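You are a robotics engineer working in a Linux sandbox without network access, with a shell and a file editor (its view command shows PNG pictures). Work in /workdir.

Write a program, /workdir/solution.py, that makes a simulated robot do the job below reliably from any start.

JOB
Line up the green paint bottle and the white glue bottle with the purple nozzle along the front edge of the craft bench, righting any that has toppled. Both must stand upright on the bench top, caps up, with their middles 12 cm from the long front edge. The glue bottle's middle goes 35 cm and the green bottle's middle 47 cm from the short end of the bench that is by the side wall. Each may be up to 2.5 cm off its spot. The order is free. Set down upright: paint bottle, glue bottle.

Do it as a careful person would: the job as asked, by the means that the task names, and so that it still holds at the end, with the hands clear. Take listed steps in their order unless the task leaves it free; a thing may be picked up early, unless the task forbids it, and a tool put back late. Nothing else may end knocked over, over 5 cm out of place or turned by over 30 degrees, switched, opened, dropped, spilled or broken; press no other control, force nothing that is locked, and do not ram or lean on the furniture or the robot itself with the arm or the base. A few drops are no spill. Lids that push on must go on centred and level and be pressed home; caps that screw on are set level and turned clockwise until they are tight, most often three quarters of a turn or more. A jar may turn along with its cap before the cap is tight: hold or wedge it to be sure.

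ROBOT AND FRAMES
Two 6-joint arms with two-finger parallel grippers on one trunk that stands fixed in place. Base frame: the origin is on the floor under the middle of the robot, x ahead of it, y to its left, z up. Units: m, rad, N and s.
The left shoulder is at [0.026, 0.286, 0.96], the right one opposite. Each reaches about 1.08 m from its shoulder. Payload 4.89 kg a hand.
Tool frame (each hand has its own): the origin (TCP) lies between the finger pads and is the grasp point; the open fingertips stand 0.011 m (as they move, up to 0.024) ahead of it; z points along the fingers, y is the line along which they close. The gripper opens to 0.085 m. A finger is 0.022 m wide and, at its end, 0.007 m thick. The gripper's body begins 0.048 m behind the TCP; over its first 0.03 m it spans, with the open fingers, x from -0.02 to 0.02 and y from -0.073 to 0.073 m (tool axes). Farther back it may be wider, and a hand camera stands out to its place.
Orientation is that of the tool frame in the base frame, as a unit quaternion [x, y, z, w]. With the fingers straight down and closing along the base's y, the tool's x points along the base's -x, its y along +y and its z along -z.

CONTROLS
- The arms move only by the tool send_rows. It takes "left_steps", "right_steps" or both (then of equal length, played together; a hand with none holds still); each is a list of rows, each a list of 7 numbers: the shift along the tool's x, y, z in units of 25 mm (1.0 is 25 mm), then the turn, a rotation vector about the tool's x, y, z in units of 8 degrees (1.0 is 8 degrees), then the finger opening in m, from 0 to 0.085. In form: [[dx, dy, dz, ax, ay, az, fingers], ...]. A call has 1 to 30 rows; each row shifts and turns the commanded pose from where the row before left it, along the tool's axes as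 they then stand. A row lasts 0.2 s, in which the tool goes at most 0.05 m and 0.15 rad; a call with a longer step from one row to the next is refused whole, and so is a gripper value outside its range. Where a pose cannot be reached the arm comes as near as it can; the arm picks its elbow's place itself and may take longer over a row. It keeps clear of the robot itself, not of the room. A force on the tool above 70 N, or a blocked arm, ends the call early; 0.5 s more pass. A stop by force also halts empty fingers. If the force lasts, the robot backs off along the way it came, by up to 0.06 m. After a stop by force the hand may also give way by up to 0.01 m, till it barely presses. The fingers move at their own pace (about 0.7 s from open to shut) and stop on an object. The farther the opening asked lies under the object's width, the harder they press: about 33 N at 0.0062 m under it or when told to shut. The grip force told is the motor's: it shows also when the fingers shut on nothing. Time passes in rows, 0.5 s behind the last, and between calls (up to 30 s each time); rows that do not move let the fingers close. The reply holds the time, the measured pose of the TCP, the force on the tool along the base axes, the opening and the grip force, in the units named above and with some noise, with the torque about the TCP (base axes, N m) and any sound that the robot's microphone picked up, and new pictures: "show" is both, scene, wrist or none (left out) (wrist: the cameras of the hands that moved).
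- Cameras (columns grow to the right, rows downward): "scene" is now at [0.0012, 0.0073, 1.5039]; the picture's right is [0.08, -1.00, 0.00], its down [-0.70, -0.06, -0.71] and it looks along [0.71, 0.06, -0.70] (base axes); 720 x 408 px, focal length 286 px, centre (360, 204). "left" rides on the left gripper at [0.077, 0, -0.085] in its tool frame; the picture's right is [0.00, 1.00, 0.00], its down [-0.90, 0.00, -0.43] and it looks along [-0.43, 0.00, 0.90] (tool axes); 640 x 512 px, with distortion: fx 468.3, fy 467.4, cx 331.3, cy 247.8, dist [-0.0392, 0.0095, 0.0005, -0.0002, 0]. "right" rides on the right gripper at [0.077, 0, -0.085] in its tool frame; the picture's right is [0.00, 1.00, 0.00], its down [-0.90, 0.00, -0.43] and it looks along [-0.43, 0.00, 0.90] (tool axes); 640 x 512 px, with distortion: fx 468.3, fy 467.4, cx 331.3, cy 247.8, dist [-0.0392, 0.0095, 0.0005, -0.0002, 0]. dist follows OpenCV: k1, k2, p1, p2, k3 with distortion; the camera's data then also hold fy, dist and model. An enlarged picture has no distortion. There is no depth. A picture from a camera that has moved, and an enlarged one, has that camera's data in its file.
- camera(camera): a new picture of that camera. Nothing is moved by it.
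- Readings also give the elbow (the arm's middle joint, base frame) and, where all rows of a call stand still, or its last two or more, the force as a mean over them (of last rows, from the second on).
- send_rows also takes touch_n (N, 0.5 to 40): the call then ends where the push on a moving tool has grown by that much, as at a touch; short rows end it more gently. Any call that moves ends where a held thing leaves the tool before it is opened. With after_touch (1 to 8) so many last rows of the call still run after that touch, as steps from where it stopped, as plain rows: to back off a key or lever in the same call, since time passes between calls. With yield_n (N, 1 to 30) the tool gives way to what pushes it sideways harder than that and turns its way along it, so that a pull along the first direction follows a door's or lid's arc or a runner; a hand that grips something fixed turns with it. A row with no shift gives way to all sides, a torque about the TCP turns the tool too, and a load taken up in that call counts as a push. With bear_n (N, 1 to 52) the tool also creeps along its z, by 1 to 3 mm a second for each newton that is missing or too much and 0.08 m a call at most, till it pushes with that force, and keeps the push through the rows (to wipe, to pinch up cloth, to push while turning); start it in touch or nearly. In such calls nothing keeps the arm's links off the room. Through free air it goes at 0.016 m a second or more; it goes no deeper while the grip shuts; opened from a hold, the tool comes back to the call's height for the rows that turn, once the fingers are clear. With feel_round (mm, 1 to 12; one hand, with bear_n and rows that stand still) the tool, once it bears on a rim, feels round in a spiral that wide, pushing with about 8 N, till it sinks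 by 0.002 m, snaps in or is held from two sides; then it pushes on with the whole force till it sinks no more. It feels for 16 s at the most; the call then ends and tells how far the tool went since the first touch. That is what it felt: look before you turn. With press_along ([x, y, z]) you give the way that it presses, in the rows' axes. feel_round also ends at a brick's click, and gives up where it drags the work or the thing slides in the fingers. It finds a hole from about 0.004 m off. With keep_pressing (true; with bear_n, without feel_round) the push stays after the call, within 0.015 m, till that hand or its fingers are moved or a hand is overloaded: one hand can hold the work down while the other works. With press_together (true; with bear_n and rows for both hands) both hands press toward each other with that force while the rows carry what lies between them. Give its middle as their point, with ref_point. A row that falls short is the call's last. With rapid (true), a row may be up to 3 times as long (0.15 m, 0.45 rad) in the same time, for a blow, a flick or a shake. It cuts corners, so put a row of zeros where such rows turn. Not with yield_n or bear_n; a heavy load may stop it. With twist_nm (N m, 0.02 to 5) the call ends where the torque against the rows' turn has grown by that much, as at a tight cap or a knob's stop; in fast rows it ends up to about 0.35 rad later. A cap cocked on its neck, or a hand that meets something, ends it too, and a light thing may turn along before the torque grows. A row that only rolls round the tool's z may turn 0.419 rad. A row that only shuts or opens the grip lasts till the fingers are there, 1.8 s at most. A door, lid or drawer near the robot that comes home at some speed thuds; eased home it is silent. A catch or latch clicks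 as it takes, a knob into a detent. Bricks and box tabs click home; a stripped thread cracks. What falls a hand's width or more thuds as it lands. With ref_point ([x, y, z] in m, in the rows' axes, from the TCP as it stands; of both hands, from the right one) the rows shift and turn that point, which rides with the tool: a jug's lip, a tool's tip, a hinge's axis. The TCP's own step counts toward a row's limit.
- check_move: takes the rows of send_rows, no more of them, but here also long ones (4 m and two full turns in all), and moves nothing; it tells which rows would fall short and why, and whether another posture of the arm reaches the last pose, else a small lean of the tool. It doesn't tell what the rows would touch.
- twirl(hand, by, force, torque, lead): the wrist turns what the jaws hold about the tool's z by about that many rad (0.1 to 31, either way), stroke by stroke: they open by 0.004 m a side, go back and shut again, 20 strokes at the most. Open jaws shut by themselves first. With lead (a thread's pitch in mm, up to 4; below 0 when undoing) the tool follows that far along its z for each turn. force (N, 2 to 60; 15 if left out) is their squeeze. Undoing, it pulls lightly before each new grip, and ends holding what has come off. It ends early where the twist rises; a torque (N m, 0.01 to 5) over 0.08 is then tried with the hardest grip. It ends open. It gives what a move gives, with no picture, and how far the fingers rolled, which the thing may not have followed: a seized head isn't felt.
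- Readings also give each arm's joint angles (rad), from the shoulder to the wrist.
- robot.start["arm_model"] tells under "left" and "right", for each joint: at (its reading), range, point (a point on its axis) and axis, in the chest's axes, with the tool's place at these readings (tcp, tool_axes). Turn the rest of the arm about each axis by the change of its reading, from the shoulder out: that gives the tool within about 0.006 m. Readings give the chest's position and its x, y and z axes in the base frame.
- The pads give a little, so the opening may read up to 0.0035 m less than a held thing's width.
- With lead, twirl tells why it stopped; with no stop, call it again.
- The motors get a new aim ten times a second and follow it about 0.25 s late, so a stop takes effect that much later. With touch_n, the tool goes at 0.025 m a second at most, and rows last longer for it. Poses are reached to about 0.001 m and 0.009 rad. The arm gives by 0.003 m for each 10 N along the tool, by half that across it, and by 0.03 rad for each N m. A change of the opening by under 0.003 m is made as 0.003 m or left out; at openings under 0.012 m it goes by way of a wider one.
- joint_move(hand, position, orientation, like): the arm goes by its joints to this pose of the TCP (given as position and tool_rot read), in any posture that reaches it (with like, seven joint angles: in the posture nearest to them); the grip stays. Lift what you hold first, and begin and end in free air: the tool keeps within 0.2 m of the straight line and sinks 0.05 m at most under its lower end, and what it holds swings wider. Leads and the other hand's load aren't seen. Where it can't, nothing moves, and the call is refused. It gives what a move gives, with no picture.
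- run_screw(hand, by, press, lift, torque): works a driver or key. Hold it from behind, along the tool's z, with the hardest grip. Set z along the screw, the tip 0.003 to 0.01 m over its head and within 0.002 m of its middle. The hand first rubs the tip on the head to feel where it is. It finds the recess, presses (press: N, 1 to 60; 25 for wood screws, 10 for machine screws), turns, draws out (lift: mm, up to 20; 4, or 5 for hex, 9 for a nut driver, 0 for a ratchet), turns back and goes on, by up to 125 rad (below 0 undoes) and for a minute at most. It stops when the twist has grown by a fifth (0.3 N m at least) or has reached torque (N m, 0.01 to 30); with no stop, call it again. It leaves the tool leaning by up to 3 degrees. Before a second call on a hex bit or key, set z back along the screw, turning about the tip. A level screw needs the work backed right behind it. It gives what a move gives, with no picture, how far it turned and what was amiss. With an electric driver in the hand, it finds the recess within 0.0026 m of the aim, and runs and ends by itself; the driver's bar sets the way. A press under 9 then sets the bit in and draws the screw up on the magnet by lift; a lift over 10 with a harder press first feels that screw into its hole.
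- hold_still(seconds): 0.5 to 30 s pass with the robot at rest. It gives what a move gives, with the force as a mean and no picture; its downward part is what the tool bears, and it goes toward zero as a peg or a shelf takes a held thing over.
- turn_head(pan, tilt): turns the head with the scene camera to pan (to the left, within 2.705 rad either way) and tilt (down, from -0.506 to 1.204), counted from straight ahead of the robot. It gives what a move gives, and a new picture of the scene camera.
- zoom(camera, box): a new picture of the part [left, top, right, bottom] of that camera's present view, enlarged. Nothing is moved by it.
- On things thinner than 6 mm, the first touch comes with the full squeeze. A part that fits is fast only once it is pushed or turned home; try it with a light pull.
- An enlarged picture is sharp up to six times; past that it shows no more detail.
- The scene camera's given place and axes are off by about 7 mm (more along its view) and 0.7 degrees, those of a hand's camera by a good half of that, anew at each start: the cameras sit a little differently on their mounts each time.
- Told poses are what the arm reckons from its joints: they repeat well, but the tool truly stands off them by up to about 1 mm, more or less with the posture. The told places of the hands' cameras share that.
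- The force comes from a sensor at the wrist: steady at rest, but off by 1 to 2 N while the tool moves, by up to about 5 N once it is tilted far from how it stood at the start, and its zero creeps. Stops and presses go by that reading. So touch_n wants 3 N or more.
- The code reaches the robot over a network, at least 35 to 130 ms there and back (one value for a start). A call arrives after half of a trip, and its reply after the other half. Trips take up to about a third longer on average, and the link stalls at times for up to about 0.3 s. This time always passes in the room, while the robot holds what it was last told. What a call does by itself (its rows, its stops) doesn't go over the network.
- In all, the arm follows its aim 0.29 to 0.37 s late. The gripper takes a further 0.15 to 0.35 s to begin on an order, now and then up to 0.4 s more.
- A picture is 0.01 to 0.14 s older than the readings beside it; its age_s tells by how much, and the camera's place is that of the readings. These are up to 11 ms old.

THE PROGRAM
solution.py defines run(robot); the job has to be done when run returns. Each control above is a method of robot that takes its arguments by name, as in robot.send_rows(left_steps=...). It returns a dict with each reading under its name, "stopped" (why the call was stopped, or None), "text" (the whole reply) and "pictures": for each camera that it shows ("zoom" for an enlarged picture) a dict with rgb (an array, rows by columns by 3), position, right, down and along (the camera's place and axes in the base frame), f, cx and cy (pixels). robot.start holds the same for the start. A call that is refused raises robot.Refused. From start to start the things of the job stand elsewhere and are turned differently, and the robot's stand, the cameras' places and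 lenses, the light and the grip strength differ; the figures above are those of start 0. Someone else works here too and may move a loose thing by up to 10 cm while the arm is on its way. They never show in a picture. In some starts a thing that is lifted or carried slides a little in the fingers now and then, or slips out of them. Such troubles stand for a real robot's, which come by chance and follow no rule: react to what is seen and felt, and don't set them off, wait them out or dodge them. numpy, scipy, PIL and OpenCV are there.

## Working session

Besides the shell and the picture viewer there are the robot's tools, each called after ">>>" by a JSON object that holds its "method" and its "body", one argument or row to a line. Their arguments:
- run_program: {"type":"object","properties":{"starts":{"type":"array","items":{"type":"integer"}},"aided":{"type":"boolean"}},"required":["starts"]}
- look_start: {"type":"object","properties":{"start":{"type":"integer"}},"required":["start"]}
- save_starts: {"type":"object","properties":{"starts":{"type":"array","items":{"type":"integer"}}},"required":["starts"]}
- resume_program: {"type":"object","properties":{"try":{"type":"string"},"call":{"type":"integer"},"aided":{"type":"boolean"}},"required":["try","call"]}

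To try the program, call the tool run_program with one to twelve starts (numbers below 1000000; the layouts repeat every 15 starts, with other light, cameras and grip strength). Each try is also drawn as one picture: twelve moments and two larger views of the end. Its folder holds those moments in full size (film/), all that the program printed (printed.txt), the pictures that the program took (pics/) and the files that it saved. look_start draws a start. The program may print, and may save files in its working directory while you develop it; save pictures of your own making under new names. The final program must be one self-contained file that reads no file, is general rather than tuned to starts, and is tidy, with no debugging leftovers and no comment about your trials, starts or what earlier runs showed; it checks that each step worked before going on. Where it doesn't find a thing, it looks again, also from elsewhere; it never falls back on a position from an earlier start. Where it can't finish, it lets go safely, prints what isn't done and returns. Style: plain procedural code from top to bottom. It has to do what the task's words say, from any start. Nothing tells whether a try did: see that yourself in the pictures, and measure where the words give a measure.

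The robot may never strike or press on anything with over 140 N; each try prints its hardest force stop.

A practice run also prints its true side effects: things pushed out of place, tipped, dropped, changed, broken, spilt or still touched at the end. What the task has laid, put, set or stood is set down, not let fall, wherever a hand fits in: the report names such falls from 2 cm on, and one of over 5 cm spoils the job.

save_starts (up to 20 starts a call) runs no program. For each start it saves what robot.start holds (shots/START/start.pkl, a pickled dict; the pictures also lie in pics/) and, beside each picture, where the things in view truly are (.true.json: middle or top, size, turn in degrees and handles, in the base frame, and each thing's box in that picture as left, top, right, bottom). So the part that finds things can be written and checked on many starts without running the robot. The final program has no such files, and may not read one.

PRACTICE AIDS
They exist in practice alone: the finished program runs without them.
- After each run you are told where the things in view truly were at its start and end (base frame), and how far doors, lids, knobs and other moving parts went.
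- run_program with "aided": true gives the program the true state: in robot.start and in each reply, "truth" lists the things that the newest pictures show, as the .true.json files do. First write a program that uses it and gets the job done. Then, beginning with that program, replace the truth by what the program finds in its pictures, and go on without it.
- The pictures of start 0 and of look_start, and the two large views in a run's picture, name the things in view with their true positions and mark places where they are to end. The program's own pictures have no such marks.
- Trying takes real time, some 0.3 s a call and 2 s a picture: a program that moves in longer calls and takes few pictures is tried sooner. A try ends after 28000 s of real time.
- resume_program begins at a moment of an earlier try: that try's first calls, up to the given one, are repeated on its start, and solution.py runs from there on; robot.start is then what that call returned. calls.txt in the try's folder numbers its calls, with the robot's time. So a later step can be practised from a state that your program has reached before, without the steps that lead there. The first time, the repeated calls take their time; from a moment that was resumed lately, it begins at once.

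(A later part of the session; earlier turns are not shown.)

```bash
cd /workdir/dev; wc -l *.py; cat build.sh; cat p1_head.py p2_vision.py
```

```text
    37 base.py
  1074 clean.py
     6 cls.py
    15 col.py
     2 ed.py
    12 mont.py
   154 p1_head.py
   324 p2_vision.py
    83 p3_arm.py
   266 p4_move.py
   247 p5_task.py
    61 p9_debug.py
    17 prof.py
    26 t_cal.py
    20 t_cov.py
     8 t_edge.py
    10 t_h2.py
    23 t_held.py
    20 t_prop.py
     7 t_rough.py
    18 t_rough2.py
    13 t_view.py
    28 t_vis.py
    21 util.py
    15 x_topple.py
  2507 total
#!/bin/bash
cd /workdir/dev
cat p1_head.py p2_vision.py p3_arm.py p4_move.py p5_task.py > clean.py
if [ "$1" = clean ]; then cp clean.py ../solution.py; else cat clean.py p9_debug.py $2 > ../solution.py; fi
python3 -m py_compile ../solution.py && wc -l ../solution.py
"""Stand the paint bottle and the glue bottle on their spots at the front of the craft bench.

Poses are 4 x 4 matrices in the base frame. The bench's frame has its origin on the top, at the
front corner by the side wall, with x into the bench and y along the front edge. A thing's frame
has its origin in the middle of its foot, with z toward its top and x along its wide side.
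"""
import cv2
import numpy as np
from scipy.optimize import least_squares, minimize
from scipy.spatial.transform import Rotation

HANDS = ("left", "right")
UP = np.array([0.0, 0.0, 1.0])
OPEN = 0.085
FINGERTIP = 0.011        # how far the open fingertips stand ahead of the TCP
SQUEEZE = 0.008          # the fingers are sent this far under a thing's width
APPROACH = 0.16          # length of the straight way in to a grip
RETREAT = 0.09           # length of the straight way out
CARRY_HEIGHT = 0.016     # gap between a carried thing and the bench
REGRIP_SLIDE = 0.008     # a thing that has slid this far in the fingers is set down and gripped anew
ON_SPOT = 0.013          # a bottle farther than this from its spot is set down anew

BENCH_DEPTH, BENCH_LENGTH = 0.61, 1.96
USUAL_BENCH_HEIGHT = 0.85    # a first guess; the true height is measured
WALL_GAP = 0.10              # the arms go no farther than this past the bench's end
BACK_ROW = (0.29, 0.33)      # from this depth on, things of up to this height may stand

# Colour classes of a pixel, and how well each class speaks for each kind of surface.
UNSEEN, WOOD, GREEN, PURPLE, PINK, WHITE, DARK, OTHER = range(8)
EVIDENCE = {
    "green":       [0, -1.0, 1.0, -1.0, -1.0, -0.4, 0.0, -0.5],
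    "green label": [0, -1.0, 0.8, -1.0, -1.0, 0.8, 0.3, 0.0],
    "white":       [0, -1.0, -1.0, -1.0, -0.5, 1.0, -0.1, 0.0],
    "dark label":  [0, -1.0, -1.0, 0.6, -0.5, 0.8, 0.5, 0.0],
    "purple":      [0, -2.0, -2.0, 3.0, -1.0, -1.5, 0.0, -1.0],
    "pink":        [0, -1.0, -1.0, -1.0, 1.0, -0.5, 0.0, 0.4],
    "pale pink":   [0, -1.0, -1.0, -1.0, 1.0, 0.5, -0.1, 0.1],
}

# outline: rings (height, half width, half thickness, squareness, surface up to the next ring).
# mark: the colour to search for, and the height at which it shows.
# A grip is (height on the axis, TCP's distance short of the axis).
THINGS = {
    "paint bottle": {
        "outline": [(0.0, 0.0283, 0.0283, 2, "green"), (0.022, 0.0283, 0.0283, 2, "green label"),
                    (0.078, 0.0283, 0.0283, 2, "green"), (0.128, 0.0283, 0.0283, 2, "green"),
                    (0.142, 0.0195, 0.0195, 2, "white"), (0.161, 0.020, 0.020, 2, None)],
        "mark": (GREEN, 0.09),
        "standing grip": (0.125, 0.0),
        "lying grip": (0.089, 0.002),
        "spot": (0.12, 0.47),
    },
    "glue bottle": {
        "outline": [(0.0, 0.0325, 0.021, 2.6, "dark label"), (0.088, 0.0325, 0.021, 2.6, "white"),
                    (0.100, 0.0320, 0.0205, 2.6, "white"), (0.133, 0.0140, 0.0140, 2, "purple"),
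                    (0.150, 0.0145, 0.0145, 2, "purple"), (0.151, 0.0075, 0.0075, 2, "purple"),
                    (0.175, 0.0035, 0.0035, 2, None)],
        "mark": (PURPLE, 0.146),
        "standing grip": (0.152, 0.0),
        "lying grip": (0.075, 0.006),
        "spot": (0.12, 0.35),
    },
    "spool": {
        "outline": [(0.0, 0.014, 0.014, 2, "white"), (0.004, 0.013, 0.013, 2, "pink"),
                    (0.039, 0.013, 0.013, 2, "white"), (0.043, 0.014, 0.014, 2, None)],
        "mark": (PINK, 0.021),
    },
    "eraser": {
        "outline": [(0.0, 0.011, 0.007, 6, "pale pink"), (0.055, 0.011, 0.007, 6, None)],
        "mark": (PINK, 0.0275),
    },
}
BOTTLES = ("paint bottle", "glue bottle")


# ---------------------------------------------------------------- geometry

def unit(vector):
    return np.asarray(vector, float) / np.linalg.norm(vector)


def turn(rotation_vector):
    return Rotation.from_rotvec(rotation_vector).as_matrix()


def make_pose(position, rotation=np.eye(3)):
    pose = np.eye(4)
    pose[:3, :3], pose[:3, 3] = rotation, position
    return pose


def axes_from(z, x_hint):
    """The rotation whose z axis is z and whose x axis is nearest to x_hint."""
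    z = unit(z)
    y = unit(np.cross(z, x_hint))
    return np.column_stack([np.cross(y, z), y, z])


def shifted(pose, shift):
    return make_pose(pose[:3, 3] + shift, pose[:3, :3])


def backed(tool, distance):
    return shifted(tool, -distance * tool[:3, 2])


def to_world(pose, points):
    return np.asarray(points) @ pose[:3, :3].T + pose[:3, 3]


def to_local(pose, points):
    return (np.asarray(points) - pose[:3, 3]) @ pose[:3, :3]


def outline_rings(name):
    """Points round each ring of a thing's outline, in its own frame."""
    angles = np.linspace(0, 2 * np.pi, 24, endpoint=False)
    c, s = np.cos(angles), np.sin(angles)
    return np.array([np.column_stack([a * np.sign(c) * np.abs(c) ** (2 / power),
                                      b * np.sign(s) * np.abs(s) ** (2 / power), 0 * c + z])
                     for z, a, b, power, _ in THINGS[name]["outline"]])


RINGS = {name: outline_rings(name) for name in THINGS}


def length_of(name):
    return THINGS[name]["outline"][-1][0]


def middle_of(name, pose):
    return to_world(pose, UP * length_of(name) / 2)


def lowest_of(name, pose):
    return to_world(pose, RINGS[name])[..., 2].min()


def is_standing(pose):
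    return pose[2, 2] > 0.7


def over_bench(bench, point):
    depth, along, _ = to_local(bench, point)
    return -0.05 < depth < BENCH_DEPTH and 0 < along < BENCH_LENGTH


def resting_pose(name, x, y, heading, lean, height, roll=0.0):
    """A thing with its middle over (x, y), leant toward the heading, resting at that height."""
    rotation = turn(UP * (heading + np.pi / 2)) @ turn([lean, 0, 0]) @ turn(UP * roll)
    pose = make_pose([x, y, 0] - rotation[:, 2] * length_of(name) / 2, rotation)
    return shifted(pose, UP * (height - lowest_of(name, pose)))


# ---------------------------------------------------------------- pictures

def project(view, points):
    """Pixels of points in the base frame, and their depths."""
    local = to_local(view["pose"], points)
    depth = local[..., 2]
    return view["centre"] + view["f"] * local[..., :2] / np.maximum(depth, 1e-3)[..., None], depth


def on_level(view, pixels, height):
    """Where the pixels' rays meet the level at that height (far off, if they point away from it)."""
    flat = (np.asarray(pixels) - view["centre"]) / view["f"]
    rays = flat @ view["pose"][:3, :2].T + view["pose"][:3, 2]
    return view["pose"][:3, 3] + rays * (height - view["pose"][2, 3]) / np.minimum(rays[..., 2:], -1e-3)


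def colour_classes(smooth):
    """The class of each pixel, by its colour ratios, with the bench's wood as the reference."""
    red, blue = np.log(smooth[..., 0] / smooth[..., 1]), np.log(smooth[..., 2] / smooth[..., 1])
    light = smooth.max(axis=2) / 160
    woody = (red > 0.05) & (red < 0.42) & (blue < -0.3) & (light > 0.45)
    if woody.mean() > 0.08:
        red += np.clip(0.22 - np.median(red[woody]), -0.1, 0.1)
        blue += np.clip(-0.41 - np.median(blue[woody]), -0.1, 0.1)
        light /= np.median(light[woody])
    classes = np.full(red.shape, OTHER, np.uint8)
    classes[(np.abs(red) < 0.2) & (blue > -0.2) & (blue < 0.25) & (red - blue < 0.3)] = WHITE
    classes[(red > 0.1) & (red < 0.4) & (blue < -0.25) & (red - blue > 0.44)] = WOOD
    classes[(red > 0.22) & (red < 0.62) & (red + blue > 0.13) & (blue > -0.27) & (blue < 0.2)] = PINK
    classes[light < 0.3] = DARK
    classes[(red < -0.35) & (blue > red + 0.15) & (blue < -0.02)] = GREEN
    classes[(blue > 0.33) & (red > 0.12) & (blue > red)] = PURPLE
    return classes


def make_view(picture, mount=np.eye(4)):
    """A picture without distortion, in grey, in colour and as classes, with the camera's true pose."""
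    rgb, f, centre = picture["rgb"], picture["f"], np.array([picture["cx"], picture["cy"]])
    if picture.get("dist") is not None:
        ideal = np.array([[f, 0, centre[0]], [0, f, centre[1]], [0, 0, 1]])
        lens = ideal.copy()
        lens[1, 1] = picture.get("fy", f)
        rgb = cv2.undistort(rgb, lens, np.asarray(picture["dist"], float), None, ideal)
    rotation = np.column_stack([picture["right"], picture["down"], picture["along"]])
    smooth = cv2.GaussianBlur(rgb.astype(np.float32), (0, 0), 0.8) + 8
    return {"pose": make_pose(picture["position"], rotation) @ mount, "f": f, "centre": centre,
            "grey": cv2.cvtColor(rgb, cv2.COLOR_RGB2GRAY), "colours": np.log(smooth), "classes": colour_classes(smooth)}


def hide(view, points):
    """Mark the part of the view that the hull of these points covers as unseen."""
    pixels, depth = project(view, points)
    if (depth > 0.01).sum() > 2:
        cv2.fillConvexPoly(view["classes"], cv2.convexHull(pixels[depth > 0.01].astype(np.int32)), UNSEEN)


def hide_fingers(view, tool, opening):
    tip, inner = FINGERTIP + 0.002 + 0.013 * np.sqrt(max(0.0, 1 - opening / OPEN)), opening / 2 - 0.001
    section = ((inner, tip), (inner + 0.012, tip), (inner, -0.06), (0.085, -0.06))
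    for side in (-1, 1):
        hide(view, to_world(tool, [[x, side * y, z] for x in (-0.013, 0.013) for y, z in section]))


def hide_balls(view, balls):
    directions = np.array([unit(step) for step in np.array(list(np.ndindex(3, 3, 3))) - 1 if step.any()])
    for ball in balls:
        hide(view, ball[:3] + 1.1 * ball[3] * directions)


def classes_at(view, points):
    """The colour class that the view shows at each point."""
    pixels, depth = project(view, points)
    rows, columns = view["classes"].shape
    u, v = np.rint(pixels[..., 0]).astype(int), np.rint(pixels[..., 1]).astype(int)
    inside = (depth > 0.02) & (u >= 0) & (u < columns) & (v >= 0) & (v < rows)
    return np.where(inside, view["classes"][v * inside, u * inside], UNSEEN)


def edge_strength(view, inner, outer):
    """The mean step in colour between pairs of points on the two sides of a supposed edge."""
    seen = (classes_at(view, inner) != UNSEEN) & (classes_at(view, outer) != UNSEEN)
    sides = cv2.remap(view["colours"], project(view, np.array([inner, outer]))[0].astype(np.float32), None,
                      cv2.INTER_LINEAR, borderMode=cv2.BORDER_REPLICATE)
    return np.sqrt(np.linalg.norm(sides[0] - sides[1], axis=1))[seen].sum() / (seen.sum() + 1)


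def climb(score, start, steps, rounds=2):
    """The parameters near start that give the highest score."""
    best = np.array(start, float)
    for shrink in 0.4 ** np.arange(rounds):
        simplex = np.vstack([np.zeros(len(steps)), np.eye(len(steps))]) * shrink
        found = minimize(lambda offset: -score(best + offset * steps), simplex[0], method="Nelder-Mead",
                         options={"initial_simplex": simplex, "xatol": 0.02, "fatol": np.inf})
        best = best + found.x * steps
    return best


# ---------------------------------------------------------------- the bench in pictures

def rough_bench(view, height, least_score):
    """The bench's frame from a far view: a wooden top with no wood right of it or behind it."""
    cell, cells = 0.01, 340
    ticks = (np.arange(cells) - cells / 2) * cell
    grid = np.stack(np.meshgrid(ticks, ticks, [height], indexing="ij"), axis=-1)[:, :, 0]
    depth = round(BENCH_DEPTH / cell)

    def wood_share(sums, x0, x1, y0, y1):
        """For every place of the corner: from -1 (no wood in that patch) to 1 (all wood)."""
        def at(x, y):
            return sums[20 + x:cells - 80 + x, 20 + y:cells - 100 + y]
        total = at(x1, y1) - at(x0, y1) - at(x1, y0) + at(x0, y0)
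        return total[..., 0] / np.maximum(total[..., 1], 0.5 * (x1 - x0) * (y1 - y0))

    best_score, best = least_score, None
    for heading in np.radians(np.arange(-180, 180, 2.5)):
        rotation = turn(UP * heading)
        if rotation[:, 0] @ view["pose"][:3, 2] < 0:
            continue
        classes = classes_at(view, grid @ rotation.T)
        seen = (classes != UNSEEN).astype(np.float32)
        sums = cv2.integral(np.dstack([np.where(classes == WOOD, seen, -seen), seen]))
        score = (wood_share(sums, 0, depth, 0, 100) + wood_share(sums, 0, depth, 0, 15)
                 - wood_share(sums, 0, depth, -15, 0) - wood_share(sums, depth, depth + 12, 0, 100)
                 - 0.5 * wood_share(sums, -12, 0, 0, 100))
        i, j = np.unravel_index(score.argmax(), score.shape)
        if score[i, j] > best_score and (rotation.T @ view["pose"][:3, 3])[0] < grid[20 + i, 0, 0]:
            best_score, best = score[i, j], make_pose(rotation @ grid[20 + i, 20 + j], rotation)
    return best


def calibrate(views, height):
    """How a hand's camera truly sits, and the bench's height, from marks on the wood seen in
    several views. None if too few marks agree."""
    sift, marks = cv2.SIFT_create(1500, contrastThreshold=0.008), []
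    for view in views:
        wood = cv2.morphologyEx((view["classes"] == WOOD).astype(np.uint8), cv2.MORPH_CLOSE, np.ones((11, 11)))
        points, looks = sift.detectAndCompute(view["grey"], cv2.erode(wood, np.ones((9, 9))))
        if len(points) < 20:
            return None
        marks.append((np.array([point.pt for point in points]), looks))
    pairs = []
    for a, b in ((0, 1), (0, 2), (1, 2)):
        matches = [(first.queryIdx, first.trainIdx) for first, second in
                   cv2.BFMatcher().knnMatch(marks[a][1], marks[b][1], k=2) if first.distance < 0.8 * second.distance]
        in_a, in_b = np.array(matches, int).reshape(-1, 2).T
        pairs.append((a, marks[a][0][in_a], b, marks[b][0][in_b]))

    def mount(values):
        return make_pose(values[:3], turn(values[3:6]))

    def misses(values):
        moved = [dict(view, pose=view["pose"] @ mount(values)) for view in views]
        return np.vstack([on_level(moved[a], in_a, values[6]) - on_level(moved[b], in_b, values[6])
                          for a, in_a, b, in_b in pairs])[:, :2]

    def agreement(values, scale):
        return 1 / (1 + np.sum(misses(values) ** 2, axis=1) / scale ** 2)

    values = max((np.append(np.zeros(6), height + rise) for rise in np.arange(-0.12, 0.125, 0.01)),
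                 key=lambda v: agreement(v, 0.01).sum())
    expected = np.array([0.004] * 3 + [0.008] * 3)
    for scale in (0.015, 0.008, 0.004, 0.002, 0.001, 0.001):
        weights = agreement(values, scale) ** 2
        weights = np.sqrt(30 * weights / max(weights.sum(), 1.0))[:, None] / 0.001
        values = least_squares(lambda v: np.append(misses(v) * weights, v[:6] / expected), values, x_scale=0.01).x
    agreed = (agreement(values, 0.002) > 0.5).sum()
    return (mount(values), values[6]) if agreed >= 30 and np.abs(values[:6] / expected).max() < 5 else None


def exact_bench(view, bench, height):
    """The bench's frame from a view down on its corner; None if the two edges don't show."""
    def frame(values):
        return make_pose([values[0], values[1], height], turn(UP * values[2]))

    def strips(values, band):
        """For the front edge and the end: points just inside it, and their mirror images outside."""
        across = np.linspace(0.25, 1, 4) * band
        front = np.stack(np.meshgrid(across, np.arange(0.01, 0.4, 0.003), [0]), axis=-1).reshape(-1, 3)
        end = np.stack(np.meshgrid(np.arange(0.01, 0.25, 0.003), across, [0]), axis=-1).reshape(-1, 3)
        return [to_world(frame(values), [points, points * mirror])
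                for points, mirror in ((front, [-1, 1, 1]), (end, [1, -1, 1]))]

    def wood_steps(values, band):
        steps = []
        for inner, outer in (classes_at(view, strip) for strip in strips(values, band)):
            seen = (inner != UNSEEN) & (outer != UNSEEN)
            steps.append(((inner[seen] == WOOD).sum() - (outer[seen] == WOOD).sum()) / max(seen.sum(), 0.4 * len(seen)))
        return steps

    values = [bench[0, 3], bench[1, 3], np.arctan2(bench[1, 0], bench[0, 0])]
    for band in (0.10, 0.03, 0.01):
        values = climb(lambda v: sum(wood_steps(v, band)), values, np.array([0.4, 0.4, 1.2]) * band)
    for band in (0.008, 0.003):
        values = climb(lambda v: sum(edge_strength(view, *strip) for strip in strips(v, band)),
                       values, np.array([0.4, 0.4, 1.5]) * band)
    return frame(values) if min(wood_steps(values, 0.01)) > 0.4 else None


# ---------------------------------------------------------------- things in pictures

def draw_thing(view, name, pose):
    """The window of the view that the thing covers, and the part of it seen at each pixel (0: none)."""
    rings = RINGS[name]
    pixels, depth = project(view, to_world(pose, rings))
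    low = np.maximum(pixels.min(axis=(0, 1)) - 2, 0).astype(int)
    high = np.minimum(pixels.max(axis=(0, 1)) + 4, view["classes"].shape[::-1]).astype(int)
    if depth.min() < 0.005 or (high <= low).any():
        return np.s_[:1, :1], np.zeros((1, 1), np.uint8)
    parts = np.zeros((high - low)[::-1], np.uint8)
    corners = np.rint((pixels - low) * 8).astype(np.int32)
    eye, heights = to_local(pose, view["pose"][:3, 3])[2], rings[:, 0, 2]
    for i in np.argsort(-np.maximum(heights[:-1] - eye, eye - heights[1:])):
        cv2.fillConvexPoly(parts, cv2.convexHull(corners[i:i + 2].reshape(-1, 2)), int(i) + 1, shift=3)
    return np.s_[low[1]:high[1], low[0]:high[0]], parts


def class_counts(view, name, pose):
    """Counts of pixels for each part of the thing (rows) and each colour class (columns)."""
    window, parts = draw_thing(view, name, pose)
    return np.bincount((8 * parts + view["classes"][window]).ravel(), minlength=8 * len(RINGS[name])).reshape(-1, 8)[1:]


def evidence_table(name):
    return np.array([EVIDENCE[ring[4]] for ring in THINGS[name]["outline"][:-1]])


def match_score(view, name, pose):
    return (class_counts(view, name, pose) * evidence_table(name)).sum()


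def match_quality(view, name, pose, parts=np.s_[:]):
    """From -1 to 1: how well the picture agrees with the thing, or those parts of it, in that pose."""
    counts, table = class_counts(view, name, pose)[parts, 1:], evidence_table(name)[parts, 1:]
    return (counts * table).sum() / (counts.sum(axis=1) @ table.max(axis=1) + 20)


def share_in_view(view, name, pose):
    return (classes_at(view, to_world(pose, RINGS[name])) != UNSEEN).mean()


def shows(view, name, pose):
    """Whether the view shows most of the thing in that pose, with its telling colour."""
    marked = evidence_table(name).argmax(axis=1) == THINGS[name]["mark"][0]
    return (share_in_view(view, name, pose) > 0.75 and match_quality(view, name, pose) > 0.55
            and match_quality(view, name, pose, marked) > 0.4)


def refit(view, name, pose):
    """The resting thing's pose, shifted and turned on the bench until it fits the view best."""
    middle = middle_of(name, pose)

    def moved(values):
        return make_pose(middle + [values[0], values[1], 0], turn(UP * values[2])) @ shifted(pose, -middle)

    return moved(climb(lambda v: match_score(view, name, moved(v)), np.zeros(3), np.array([0.012, 0.012, 0.2])))


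def find_resting(view, name, bench):
    """The pose of a thing that stands or lies on the bench; None if the view doesn't show it."""
    height, (colour, mark_height) = bench[2, 3], THINGS[name]["mark"]
    _, half_width, half_thickness, _, _ = THINGS[name]["outline"][0]
    postures = [(0.0, 0.0, mark_height), (np.pi / 2, 0.0, half_thickness)]
    if half_width > half_thickness:
        postures.append((np.pi / 2, np.pi / 2, half_width))
    _, _, stats, centres = cv2.connectedComponentsWithStats((view["classes"] == colour).astype(np.uint8))
    areas, found = stats[1:, cv2.CC_STAT_AREA], []

    def score(pose):
        return match_score(view, name, pose)

    for blob in np.argsort(-areas)[:6]:
        for lean, roll, level in postures:
            mark = on_level(view, centres[1 + blob], height + level)
            if areas[blob] < max(8, 0.05 * areas.max()) or not over_bench(bench, mark):
                continue
            offset = np.sin(lean) * (mark_height - length_of(name) / 2)
            seeds = [resting_pose(name, mark[0] - offset * np.cos(a), mark[1] - offset * np.sin(a), a, lean, height, roll)
                     for a in np.radians(np.arange(0, 360 if lean else 180, 20))]
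            found += [refit(view, name, seed) for seed in sorted(seeds, key=score, reverse=True)[:3 if lean else 1]]
    return max((pose for pose in found if shows(view, name, pose)), key=score, default=None)


def find_propped(view, bottle, height):
    """The eraser's pose if it leans on the foot of the lying bottle, else None."""
    axis, across = bottle[:3, 2], np.cross(UP, bottle[:3, 2])

    def pose(values):
        side, twist, lean = values
        free = resting_pose("eraser", *(bottle[:3, 3] + side * across)[:2],
                            np.arctan2(axis[1], axis[0]) + twist, lean, height)
        return shifted(free, -axis * to_local(bottle, to_world(free, RINGS["eraser"]))[..., 2].max())

    def score(values):
        return match_score(view, "eraser", pose(values))

    seed = max(([side, 0, lean] for side in (-0.012, 0, 0.012) for lean in (0.2, 0.4, 0.6)), key=score)
    found = pose(climb(score, seed, np.array([0.005, 0.1, 0.1])))
    return found if is_standing(found) and match_quality(view, "eraser", found) > 0.2 else None


def find_in_hand(view, name, tool, hold):
    """The thing's pose in the tool's frame, after it may have slid or swung between the pads."""
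    slopes = [cv2.Sobel(view["colours"], cv2.CV_32F, *order) for order in ((1, 0), (0, 1))]
    edges = np.sum(slopes[0] ** 2 + slopes[1] ** 2, axis=2) ** 0.25
    wide, narrow = (cv2.GaussianBlur(edges, (0, 0), blur) for blur in (5, 1.5))

    def slid(values):
        return make_pose(values[:3], turn([0, values[3], 0])) @ hold

    def score(values, edge_map):
        window, parts = draw_thing(view, name, tool @ slid(values))
        rim = cv2.morphologyEx(np.minimum(parts, 1), cv2.MORPH_GRADIENT, np.ones((3, 3))) > 0
        on_rim = edge_map[window][rim & (view["classes"][window] != UNSEEN)]
        return (on_rim.sum() / (len(on_rim) + 100) + 0.5 * match_quality(view, name, tool @ slid(values))
                - 2 * np.linalg.norm(values[:3]) - 0.1 * abs(values[3]))

    steps, found = np.array([0.004, 0.002, 0.004, 0.06]), []
    for swing in (0, -0.15, 0.15):
        seeds = [[*(-drop * tool[2, :3]), swing] for drop in (0, 0.008, 0.016)]
        values = climb(lambda v: score(v, wide), max(seeds, key=lambda v: score(v, wide)), steps, 1)
        found.append(climb(lambda v: score(v, narrow), values, 0.4 * steps, 1))
    return slid(max(found, key=lambda v: score(v, narrow)))
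```

```bash
cd /workdir/dev; cat p3_arm.py p4_move.py
```

```text
# ---------------------------------------------------------------- the arms' geometry

# Balls (x, y, z, radius) that cover the open hand, in the tool's frame; the fingertips come first.
HAND_BALLS = np.array(
    [[0, side * y, z, radius] for y, z, radius in
     ((0.047, 0.0, 0.012), (0.052, -0.025, 0.016), (0.055, -0.055, 0.022)) for side in (-1, 1)]
    + [[0, 0, -0.08, 0.035], [0.077, 0, -0.095, 0.028], [0, 0, -0.125, 0.045], [0, 0, -0.18, 0.045],
       [0, 0, -0.24, 0.05], [0, 0, -0.27, 0.05]])
FINGER_BALLS = 6


def read_arm(start, hand):
    """The arm's joints and tool in the base frame, at the joint readings 'at'."""
    model = start["arm_model"][hand]
    chest = make_pose(start["chest position"], np.array(start["chest axes"]).T)
    return {"at": np.array(model["at"]), "range": np.array(model["range"]),
            "points": to_world(chest, model["point"]), "axes": np.array(model["axis"]) @ chest[:3, :3].T,
            "tool": chest @ make_pose(model["tcp"], np.array(model["tool_axes"]).T)}


def forward(arm, joints):
    """For rows of joint angles: the tool's poses, and a point and the axis of every joint."""
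    chain = np.tile(np.eye(4), (len(joints), 1, 1))
    points, axes = [], []
    for point, axis, change in zip(arm["points"], arm["axes"], (joints - arm["at"]).T):
        points.append(chain[:, :3, :3] @ point + chain[:, :3, 3])
        axes.append(chain[:, :3, :3] @ axis)
        step = np.tile(np.eye(4), (len(joints), 1, 1))
        step[:, :3, :3] = turn(change[:, None] * axis)
        step[:, :3, 3] = point - step[:, :3, :3] @ point
        chain = chain @ step
    return chain @ arm["tool"], np.stack(points, axis=1), np.stack(axes, axis=1)


def inverse(arm, tools):
    """Joint angles (elbow up) for each tool pose, and whether they reach it with room to spare."""
    tools = np.asarray(tools)
    joints = np.tile(arm["at"], (len(tools), 1))
    misses, active = np.ones(len(tools)), np.arange(len(tools))
    for _ in range(40):
        reached, points, axes = forward(arm, joints[active])
        twist = Rotation.from_matrix(tools[active, :3, :3] @ reached[:, :3, :3].transpose(0, 2, 1))
        error = np.hstack([tools[active, :3, 3] - reached[:, :3, 3], 0.3 * twist.as_rotvec()])
        effect = np.concatenate([np.cross(axes, reached[:, None, :3, 3] - points), 0.3 * axes], axis=2)
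        normal = effect.transpose(0, 2, 1) @ effect + 1e-4 * np.eye(6)
        change = (effect @ np.linalg.solve(normal, error[..., None]))[..., 0]
        joints[active] += change / np.maximum(1, np.abs(change).max(axis=1, keepdims=True) / 0.3)
        misses[active] = np.linalg.norm(error, axis=1)
        active = np.flatnonzero(misses > 3e-4)
        if not len(active):
            break
    joints[:, 6] = (joints[:, 6] + np.pi) % (2 * np.pi) - np.pi
    room = np.minimum(joints - arm["range"][:, 0], arm["range"][:, 1] - joints)
    good = (misses < 1e-3) & (np.delete(room, 2, axis=1).min(axis=1) > 0.15) & (joints[:, 3] > 0.35)
    return joints, good & (np.abs(joints[:, 5] - np.pi / 2) < 1.2)


def arm_balls(arm, joints):
    """Balls (x, y, z, radius) that cover the hand and the arm, for rows of joint angles."""
    tools, points, axes = forward(arm, joints)
    shoulder, elbow, forearm_end, wrist = points[:, 1], points[:, 3], points[:, 4], points[:, 5]
    upper_end = elbow - axes[:, 1] * np.sum((elbow - shoulder) * axes[:, 1], axis=1, keepdims=True)
    centres = [(tools @ np.append(ball[:3], 1))[:, :3] for ball in HAND_BALLS]
    radii = list(HAND_BALLS[:, 3])
    for start, end, count, radius in ((forearm_end, wrist, 3, 0.058), (elbow, forearm_end, 8, 0.05),
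                                      (upper_end, elbow, 3, 0.072), (shoulder, upper_end, 8, 0.062)):
        centres += [start + (end - start) * share for share in np.linspace(0, 1, count)]
        radii += [radius] * count
    return np.dstack([np.stack(centres, axis=1), np.tile(radii, (len(joints), 1))])


def thing_balls(name, pose):
    outline = np.array([ring[:2] for ring in THINGS[name]["outline"]])
    heights = np.linspace(0.15, 0.92, 6) * length_of(name)
    return np.column_stack([to_world(pose, heights[:, None] * UP), np.interp(heights, *outline.T) + 0.002])


def least_gap(balls, others):
    """The smallest gap between two sets of balls."""
    apart = np.linalg.norm(balls.reshape(-1, 1, 4)[..., :3] - others[:, :3], axis=2)
    return (apart - balls.reshape(-1, 1, 4)[..., 3] - others[:, 3]).min(initial=1.0)


# ---------------------------------------------------------------- moving

def tool_of(job, hand):
    now = job["now"]
    return make_pose(now[hand + "_position"], Rotation.from_quat(now[hand + "_tool_rot"]).as_matrix())


def joints_of(job, hand):
    return np.array(job["now"][hand + "_joint angles"])


def opening_of(job, hand):
    return job["now"][hand + "_gripper_width"]


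def other_hand(hand):
    return HANDS[1 - HANDS.index(hand)]


def rows_through(tool, poses, opening, step, swing):
    """Rows that take the tool straight from pose to pose, at most step and swing in each."""
    rows = []
    for pose in poses:
        shift = pose[:3, 3] - tool[:3, 3]
        twist = Rotation.from_matrix(tool[:3, :3].T @ pose[:3, :3]).as_rotvec()
        count = max(1, int(np.ceil(max(np.linalg.norm(shift) / step, np.linalg.norm(twist) / swing))))
        for i in range(count):
            along_tool = shift @ tool[:3, :3] @ turn(twist * i / count)
            rows.append(np.concatenate([along_tool / count / 0.025, twist / count / np.radians(8), [opening]]).tolist())
        tool = pose
    return rows


def play(job, hand, poses, opening=OPEN, step=0.045, swing=0.14, **options):
    """Move the tool through the poses; False if the move was stopped or refused."""
    robot = job["robot"]
    rows = rows_through(tool_of(job, hand), poses, opening, step, swing)
    for first in range(0, len(rows), 30):
        try:
            job["now"] = robot.send_rows(**{hand + "_steps": rows[first:first + 30]}, **options)
        except robot.Refused:
            return False
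        if job["now"]["stopped"]:
            return False
    return True


def has_reached(job, hand, pose, within=0.005):
    tool = tool_of(job, hand)
    return (np.linalg.norm(tool[:3, 3] - pose[:3, 3]) < within
            and np.linalg.norm(tool[:3, :3] - pose[:3, :3]) < 0.06)


def set_fingers(job, hand, opening):
    play(job, hand, [tool_of(job, hand)] * 3, opening)


def park_pose(job, hand):
    """Hand down, high and drawn back, with the arm square to the bench."""
    inward, along = job["bench"][:3, 0], job["bench"][:3, 1]
    place = job["arms"][hand]["points"][0] + 0.38 * inward + (-0.125 if hand == "left" else 0.125) * along
    return make_pose([place[0], place[1], job["bench"][2, 3] + 0.39], axes_from(-UP, -inward))


def things_around(job, leave_out=None):
    """Balls that cover the known things on the bench."""
    return np.vstack([np.zeros((0, 4))] + [thing_balls(name, pose) for name, pose in job["things"].items()
                                           if name != leave_out])


def obstacles(job, hand, leave_out=None, parked=False):
    """Balls that the arm must miss: the head, known things and the other arm, as it is or parked."""
    other = other_hand(hand)
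    arm = job["arms"][other]
    joints = inverse(arm, [park_pose(job, other)])[0] if parked else joints_of(job, other)[None]
    return np.vstack([np.append(job["head"], 0.09), things_around(job, leave_out), arm_balls(arm, joints)[0]])


def clearances(job, balls, others):
    """An arm's least gap to the bench, the wall and the others, and its least gap to the back row."""
    depth, along, height = np.moveaxis(to_local(job["bench"], balls[..., :3]), -1, 0)
    room = np.minimum(np.maximum(height, -depth), along + WALL_GAP) - balls[..., 3]
    back_row = np.maximum(BACK_ROW[0] - depth, height - BACK_ROW[1]) - balls[..., 3]
    return min(room.min(), least_gap(balls, others)), back_row.min()


def travel(job, hand, target):
    """Take the empty hand to the target, by the first of a few ways that keeps clear of everything."""
    if has_reached(job, hand, target):
        return True
    arm, tool, others = job["arms"][hand], tool_of(job, hand), obstacles(job, hand)
    high = job["bench"][2, 3] + 0.36
    above_here, above_there = (shifted(pose, UP * max(0.0, high - pose[2, 3])) for pose in (tool, target))
    best_gap, best = -1.0, None
    for stops in ([], [above_here], [above_there], [above_here, above_there], [above_here, park_pose(job, hand)]):
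        goals, good = inverse(arm, stops + [target])
        if not good.all():
            continue
        way = joints_of(job, hand)[None]
        for goal in goals:
            count = 1 + int(np.abs(goal - way[-1]).max() / 0.12)
            way = np.vstack([way, np.linspace(way[-1], goal, count + 1)[1:]])
        balls = arm_balls(arm, way)
        at_ends = np.minimum(clearances(job, balls[[0, -1]], others), 0.03)
        gap = min(np.min(clearances(job, balls, others) - at_ends), -0.003)
        if gap > best_gap:
            best_gap, best = gap, way
    if best_gap < -0.015:
        return False
    play(job, hand, list(forward(arm, best)[0][1:-1]) + [target, target])
    if not job["now"]["stopped"] and not has_reached(job, hand, target) and has_reached(job, hand, target, 0.03):
        play(job, hand, [target])
    return has_reached(job, hand, target)


def bring(job, hand, target):
    """Park the other arm and take this hand to the target."""
    other = other_hand(hand)
    if not has_reached(job, other, park_pose(job, other), 0.04):
        travel(job, other, park_pose(job, other))
    return travel(job, hand, target)


def back_out(job, hand, distance=RETREAT):
    """Open the fingers and draw the hand back the way it came in."""
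    if opening_of(job, hand) < OPEN - 0.004:
        set_fingers(job, hand, OPEN)
    play(job, hand, [backed(tool_of(job, hand), distance)], step=0.02)


# ---------------------------------------------------------------- looking

def hand_view(job, hand):
    view = make_view(job["robot"].camera(camera=hand)["pictures"][hand], job["mounts"].get(hand, np.eye(4)))
    hide_fingers(view, tool_of(job, hand), opening_of(job, hand))
    return view


def head_view(job, reply):
    view = make_view(reply["pictures"]["scene"])
    for hand in HANDS:
        hide_balls(view, arm_balls(job["arms"][hand], joints_of(job, hand)[None])[0])
    return view


def viewing_pose(job, hand, depth, along, slant=None, heading=0.0):
    """The tool pose from which the hand's camera sees that place, slanting in from the front."""
    bench = job["bench"]
    if slant is None:
        slant = np.arctan(max(0.14, depth - 0.04) / 0.40)
    ahead = turn(UP * heading) @ bench[:3, 0]
    sight = np.sin(slant) * ahead - np.cos(slant) * UP
    camera = make_pose(to_world(bench, [depth, along, 0]) - 0.43 * sight, axes_from(sight, np.cross(UP, ahead)))
    return camera @ np.linalg.inv(job["cameras"][hand])


def choose_viewer(job, poses_for):
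    """The hand that reaches its viewing poses with the least stretch; None if neither does."""
    costs = {}
    for hand in HANDS:
        joints, good = inverse(job["arms"][hand], poses_for(hand))
        gap, _ = clearances(job, arm_balls(job["arms"][hand], joints), obstacles(job, hand, parked=True))
        if good.all() and gap > 0.0:
            costs[hand] = -joints[:, 3].min() - 0.3 * (not has_reached(job, hand, park_pose(job, hand)))
    return min(costs, key=costs.get, default=None)


def edge_pose(job, hand, along):
    """Over the bench's front strip, looking along the front edge toward the side wall."""
    return viewing_pose(job, hand, 0.08, along - 0.04, 0.3, -np.pi / 2)


def calibration_poses(job, hand, along):
    return [viewing_pose(job, hand, 0.13, along, 0.65, 0.0), viewing_pose(job, hand, 0.13, along, 0.65, -0.75),
            edge_pose(job, hand, along)]


def calibrate_hand(job, hand, along):
    """Look at one patch of the bench from three sides; gives the bench's height, or None."""
    views = []
    job["mounts"].pop(hand, None)
    for pose in calibration_poses(job, hand, along):
        if not bring(job, hand, pose):
            return None
        views.append(hand_view(job, hand))
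    found = calibrate(views, job["bench"][2, 3])
    if found is None:
        return None
    job["mounts"][hand] = found[0]
    return found[1]


def make_ready(job, hand):
    """Calibrate the hand's camera, once, on the patch of bench in front of that arm."""
    if hand not in job["mounts"]:
        calibrate_hand(job, hand, max(0.2, to_local(job["bench"], park_pose(job, hand)[:3, 3])[1]))
        job["mounts"].setdefault(hand, np.eye(4))


def measure_bench(job):
    """Refine the rough bench frame with a hand's camera; False if the corner isn't there."""
    hand = choose_viewer(job, lambda h: calibration_poses(job, h, 0.2))
    height = calibrate_hand(job, hand, 0.2) if hand else None
    if height is None:
        return False
    job["bench"][2, 3] = height
    for along in (0.2, 0.14, 0.17):
        if not bring(job, hand, edge_pose(job, hand, along)):
            return False
        bench = exact_bench(hand_view(job, hand), job["bench"], height)
        if bench is not None:
            job["bench"] = bench
            if to_local(bench, (tool_of(job, hand) @ job["cameras"][hand])[:3, 3])[0] > 0.02:
                return True
    return False


def find_bench(job):
    """Find the bench from the head, turning it if need be, and measure it from a hand."""
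    robot = job["robot"]
    pan = robot.start["head pan, tilt"][0]
    for sweep in (None, 0.0, -0.4, 0.4, -0.9, 0.9):
        reply = robot.start if sweep is None else robot.turn_head(pan=float(pan + sweep), tilt=0.7)
        job["bench"] = rough_bench(head_view(job, reply), USUAL_BENCH_HEIGHT, 2.8 if sweep else 2.0)
        if job["bench"] is not None and measure_bench(job):
            return True
    return False


def survey(job, place):
    """Look down on a place and note the things seen there."""
    depth, along, _ = to_local(job["bench"], place)
    depth, along = np.clip(depth, 0.05, 0.45), max(along, 0.12)
    hand = choose_viewer(job, lambda h: [viewing_pose(job, h, depth, along)])
    if hand is None:
        return
    make_ready(job, hand)
    if not bring(job, hand, viewing_pose(job, hand, depth, along)):
        return
    view = hand_view(job, hand)
    for name in THINGS:
        pose = find_resting(view, name, job["bench"])
        if name == "eraser" and "paint bottle" in job["fresh"] and not is_standing(job["things"]["paint bottle"]):
            propped = find_propped(view, job["things"]["paint bottle"], job["bench"][2, 3])
            pose = pose if propped is None else propped
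        if pose is not None:
            job["things"][name] = pose
            job["fresh"].add(name)
            if name == "spool":
                hide(view, to_world(pose, RINGS[name]).reshape(-1, 3))


def locate(job, name):
    """Look for the thing where it last was, then patch by patch along the bench."""
    places = [middle_of(name, job["things"][name])] if name in job["things"] else []
    places += [to_world(job["bench"], [depth, along, 0]) for depth in (0.17, 0.35, 0.08)
               for along in (0.25, 0.6, 0.42, 0.85)]
    for place in places:
        if name in job["fresh"]:
            break
        survey(job, place)
    if name not in job["fresh"]:
        job["things"].pop(name, None)
    return name in job["fresh"]
```

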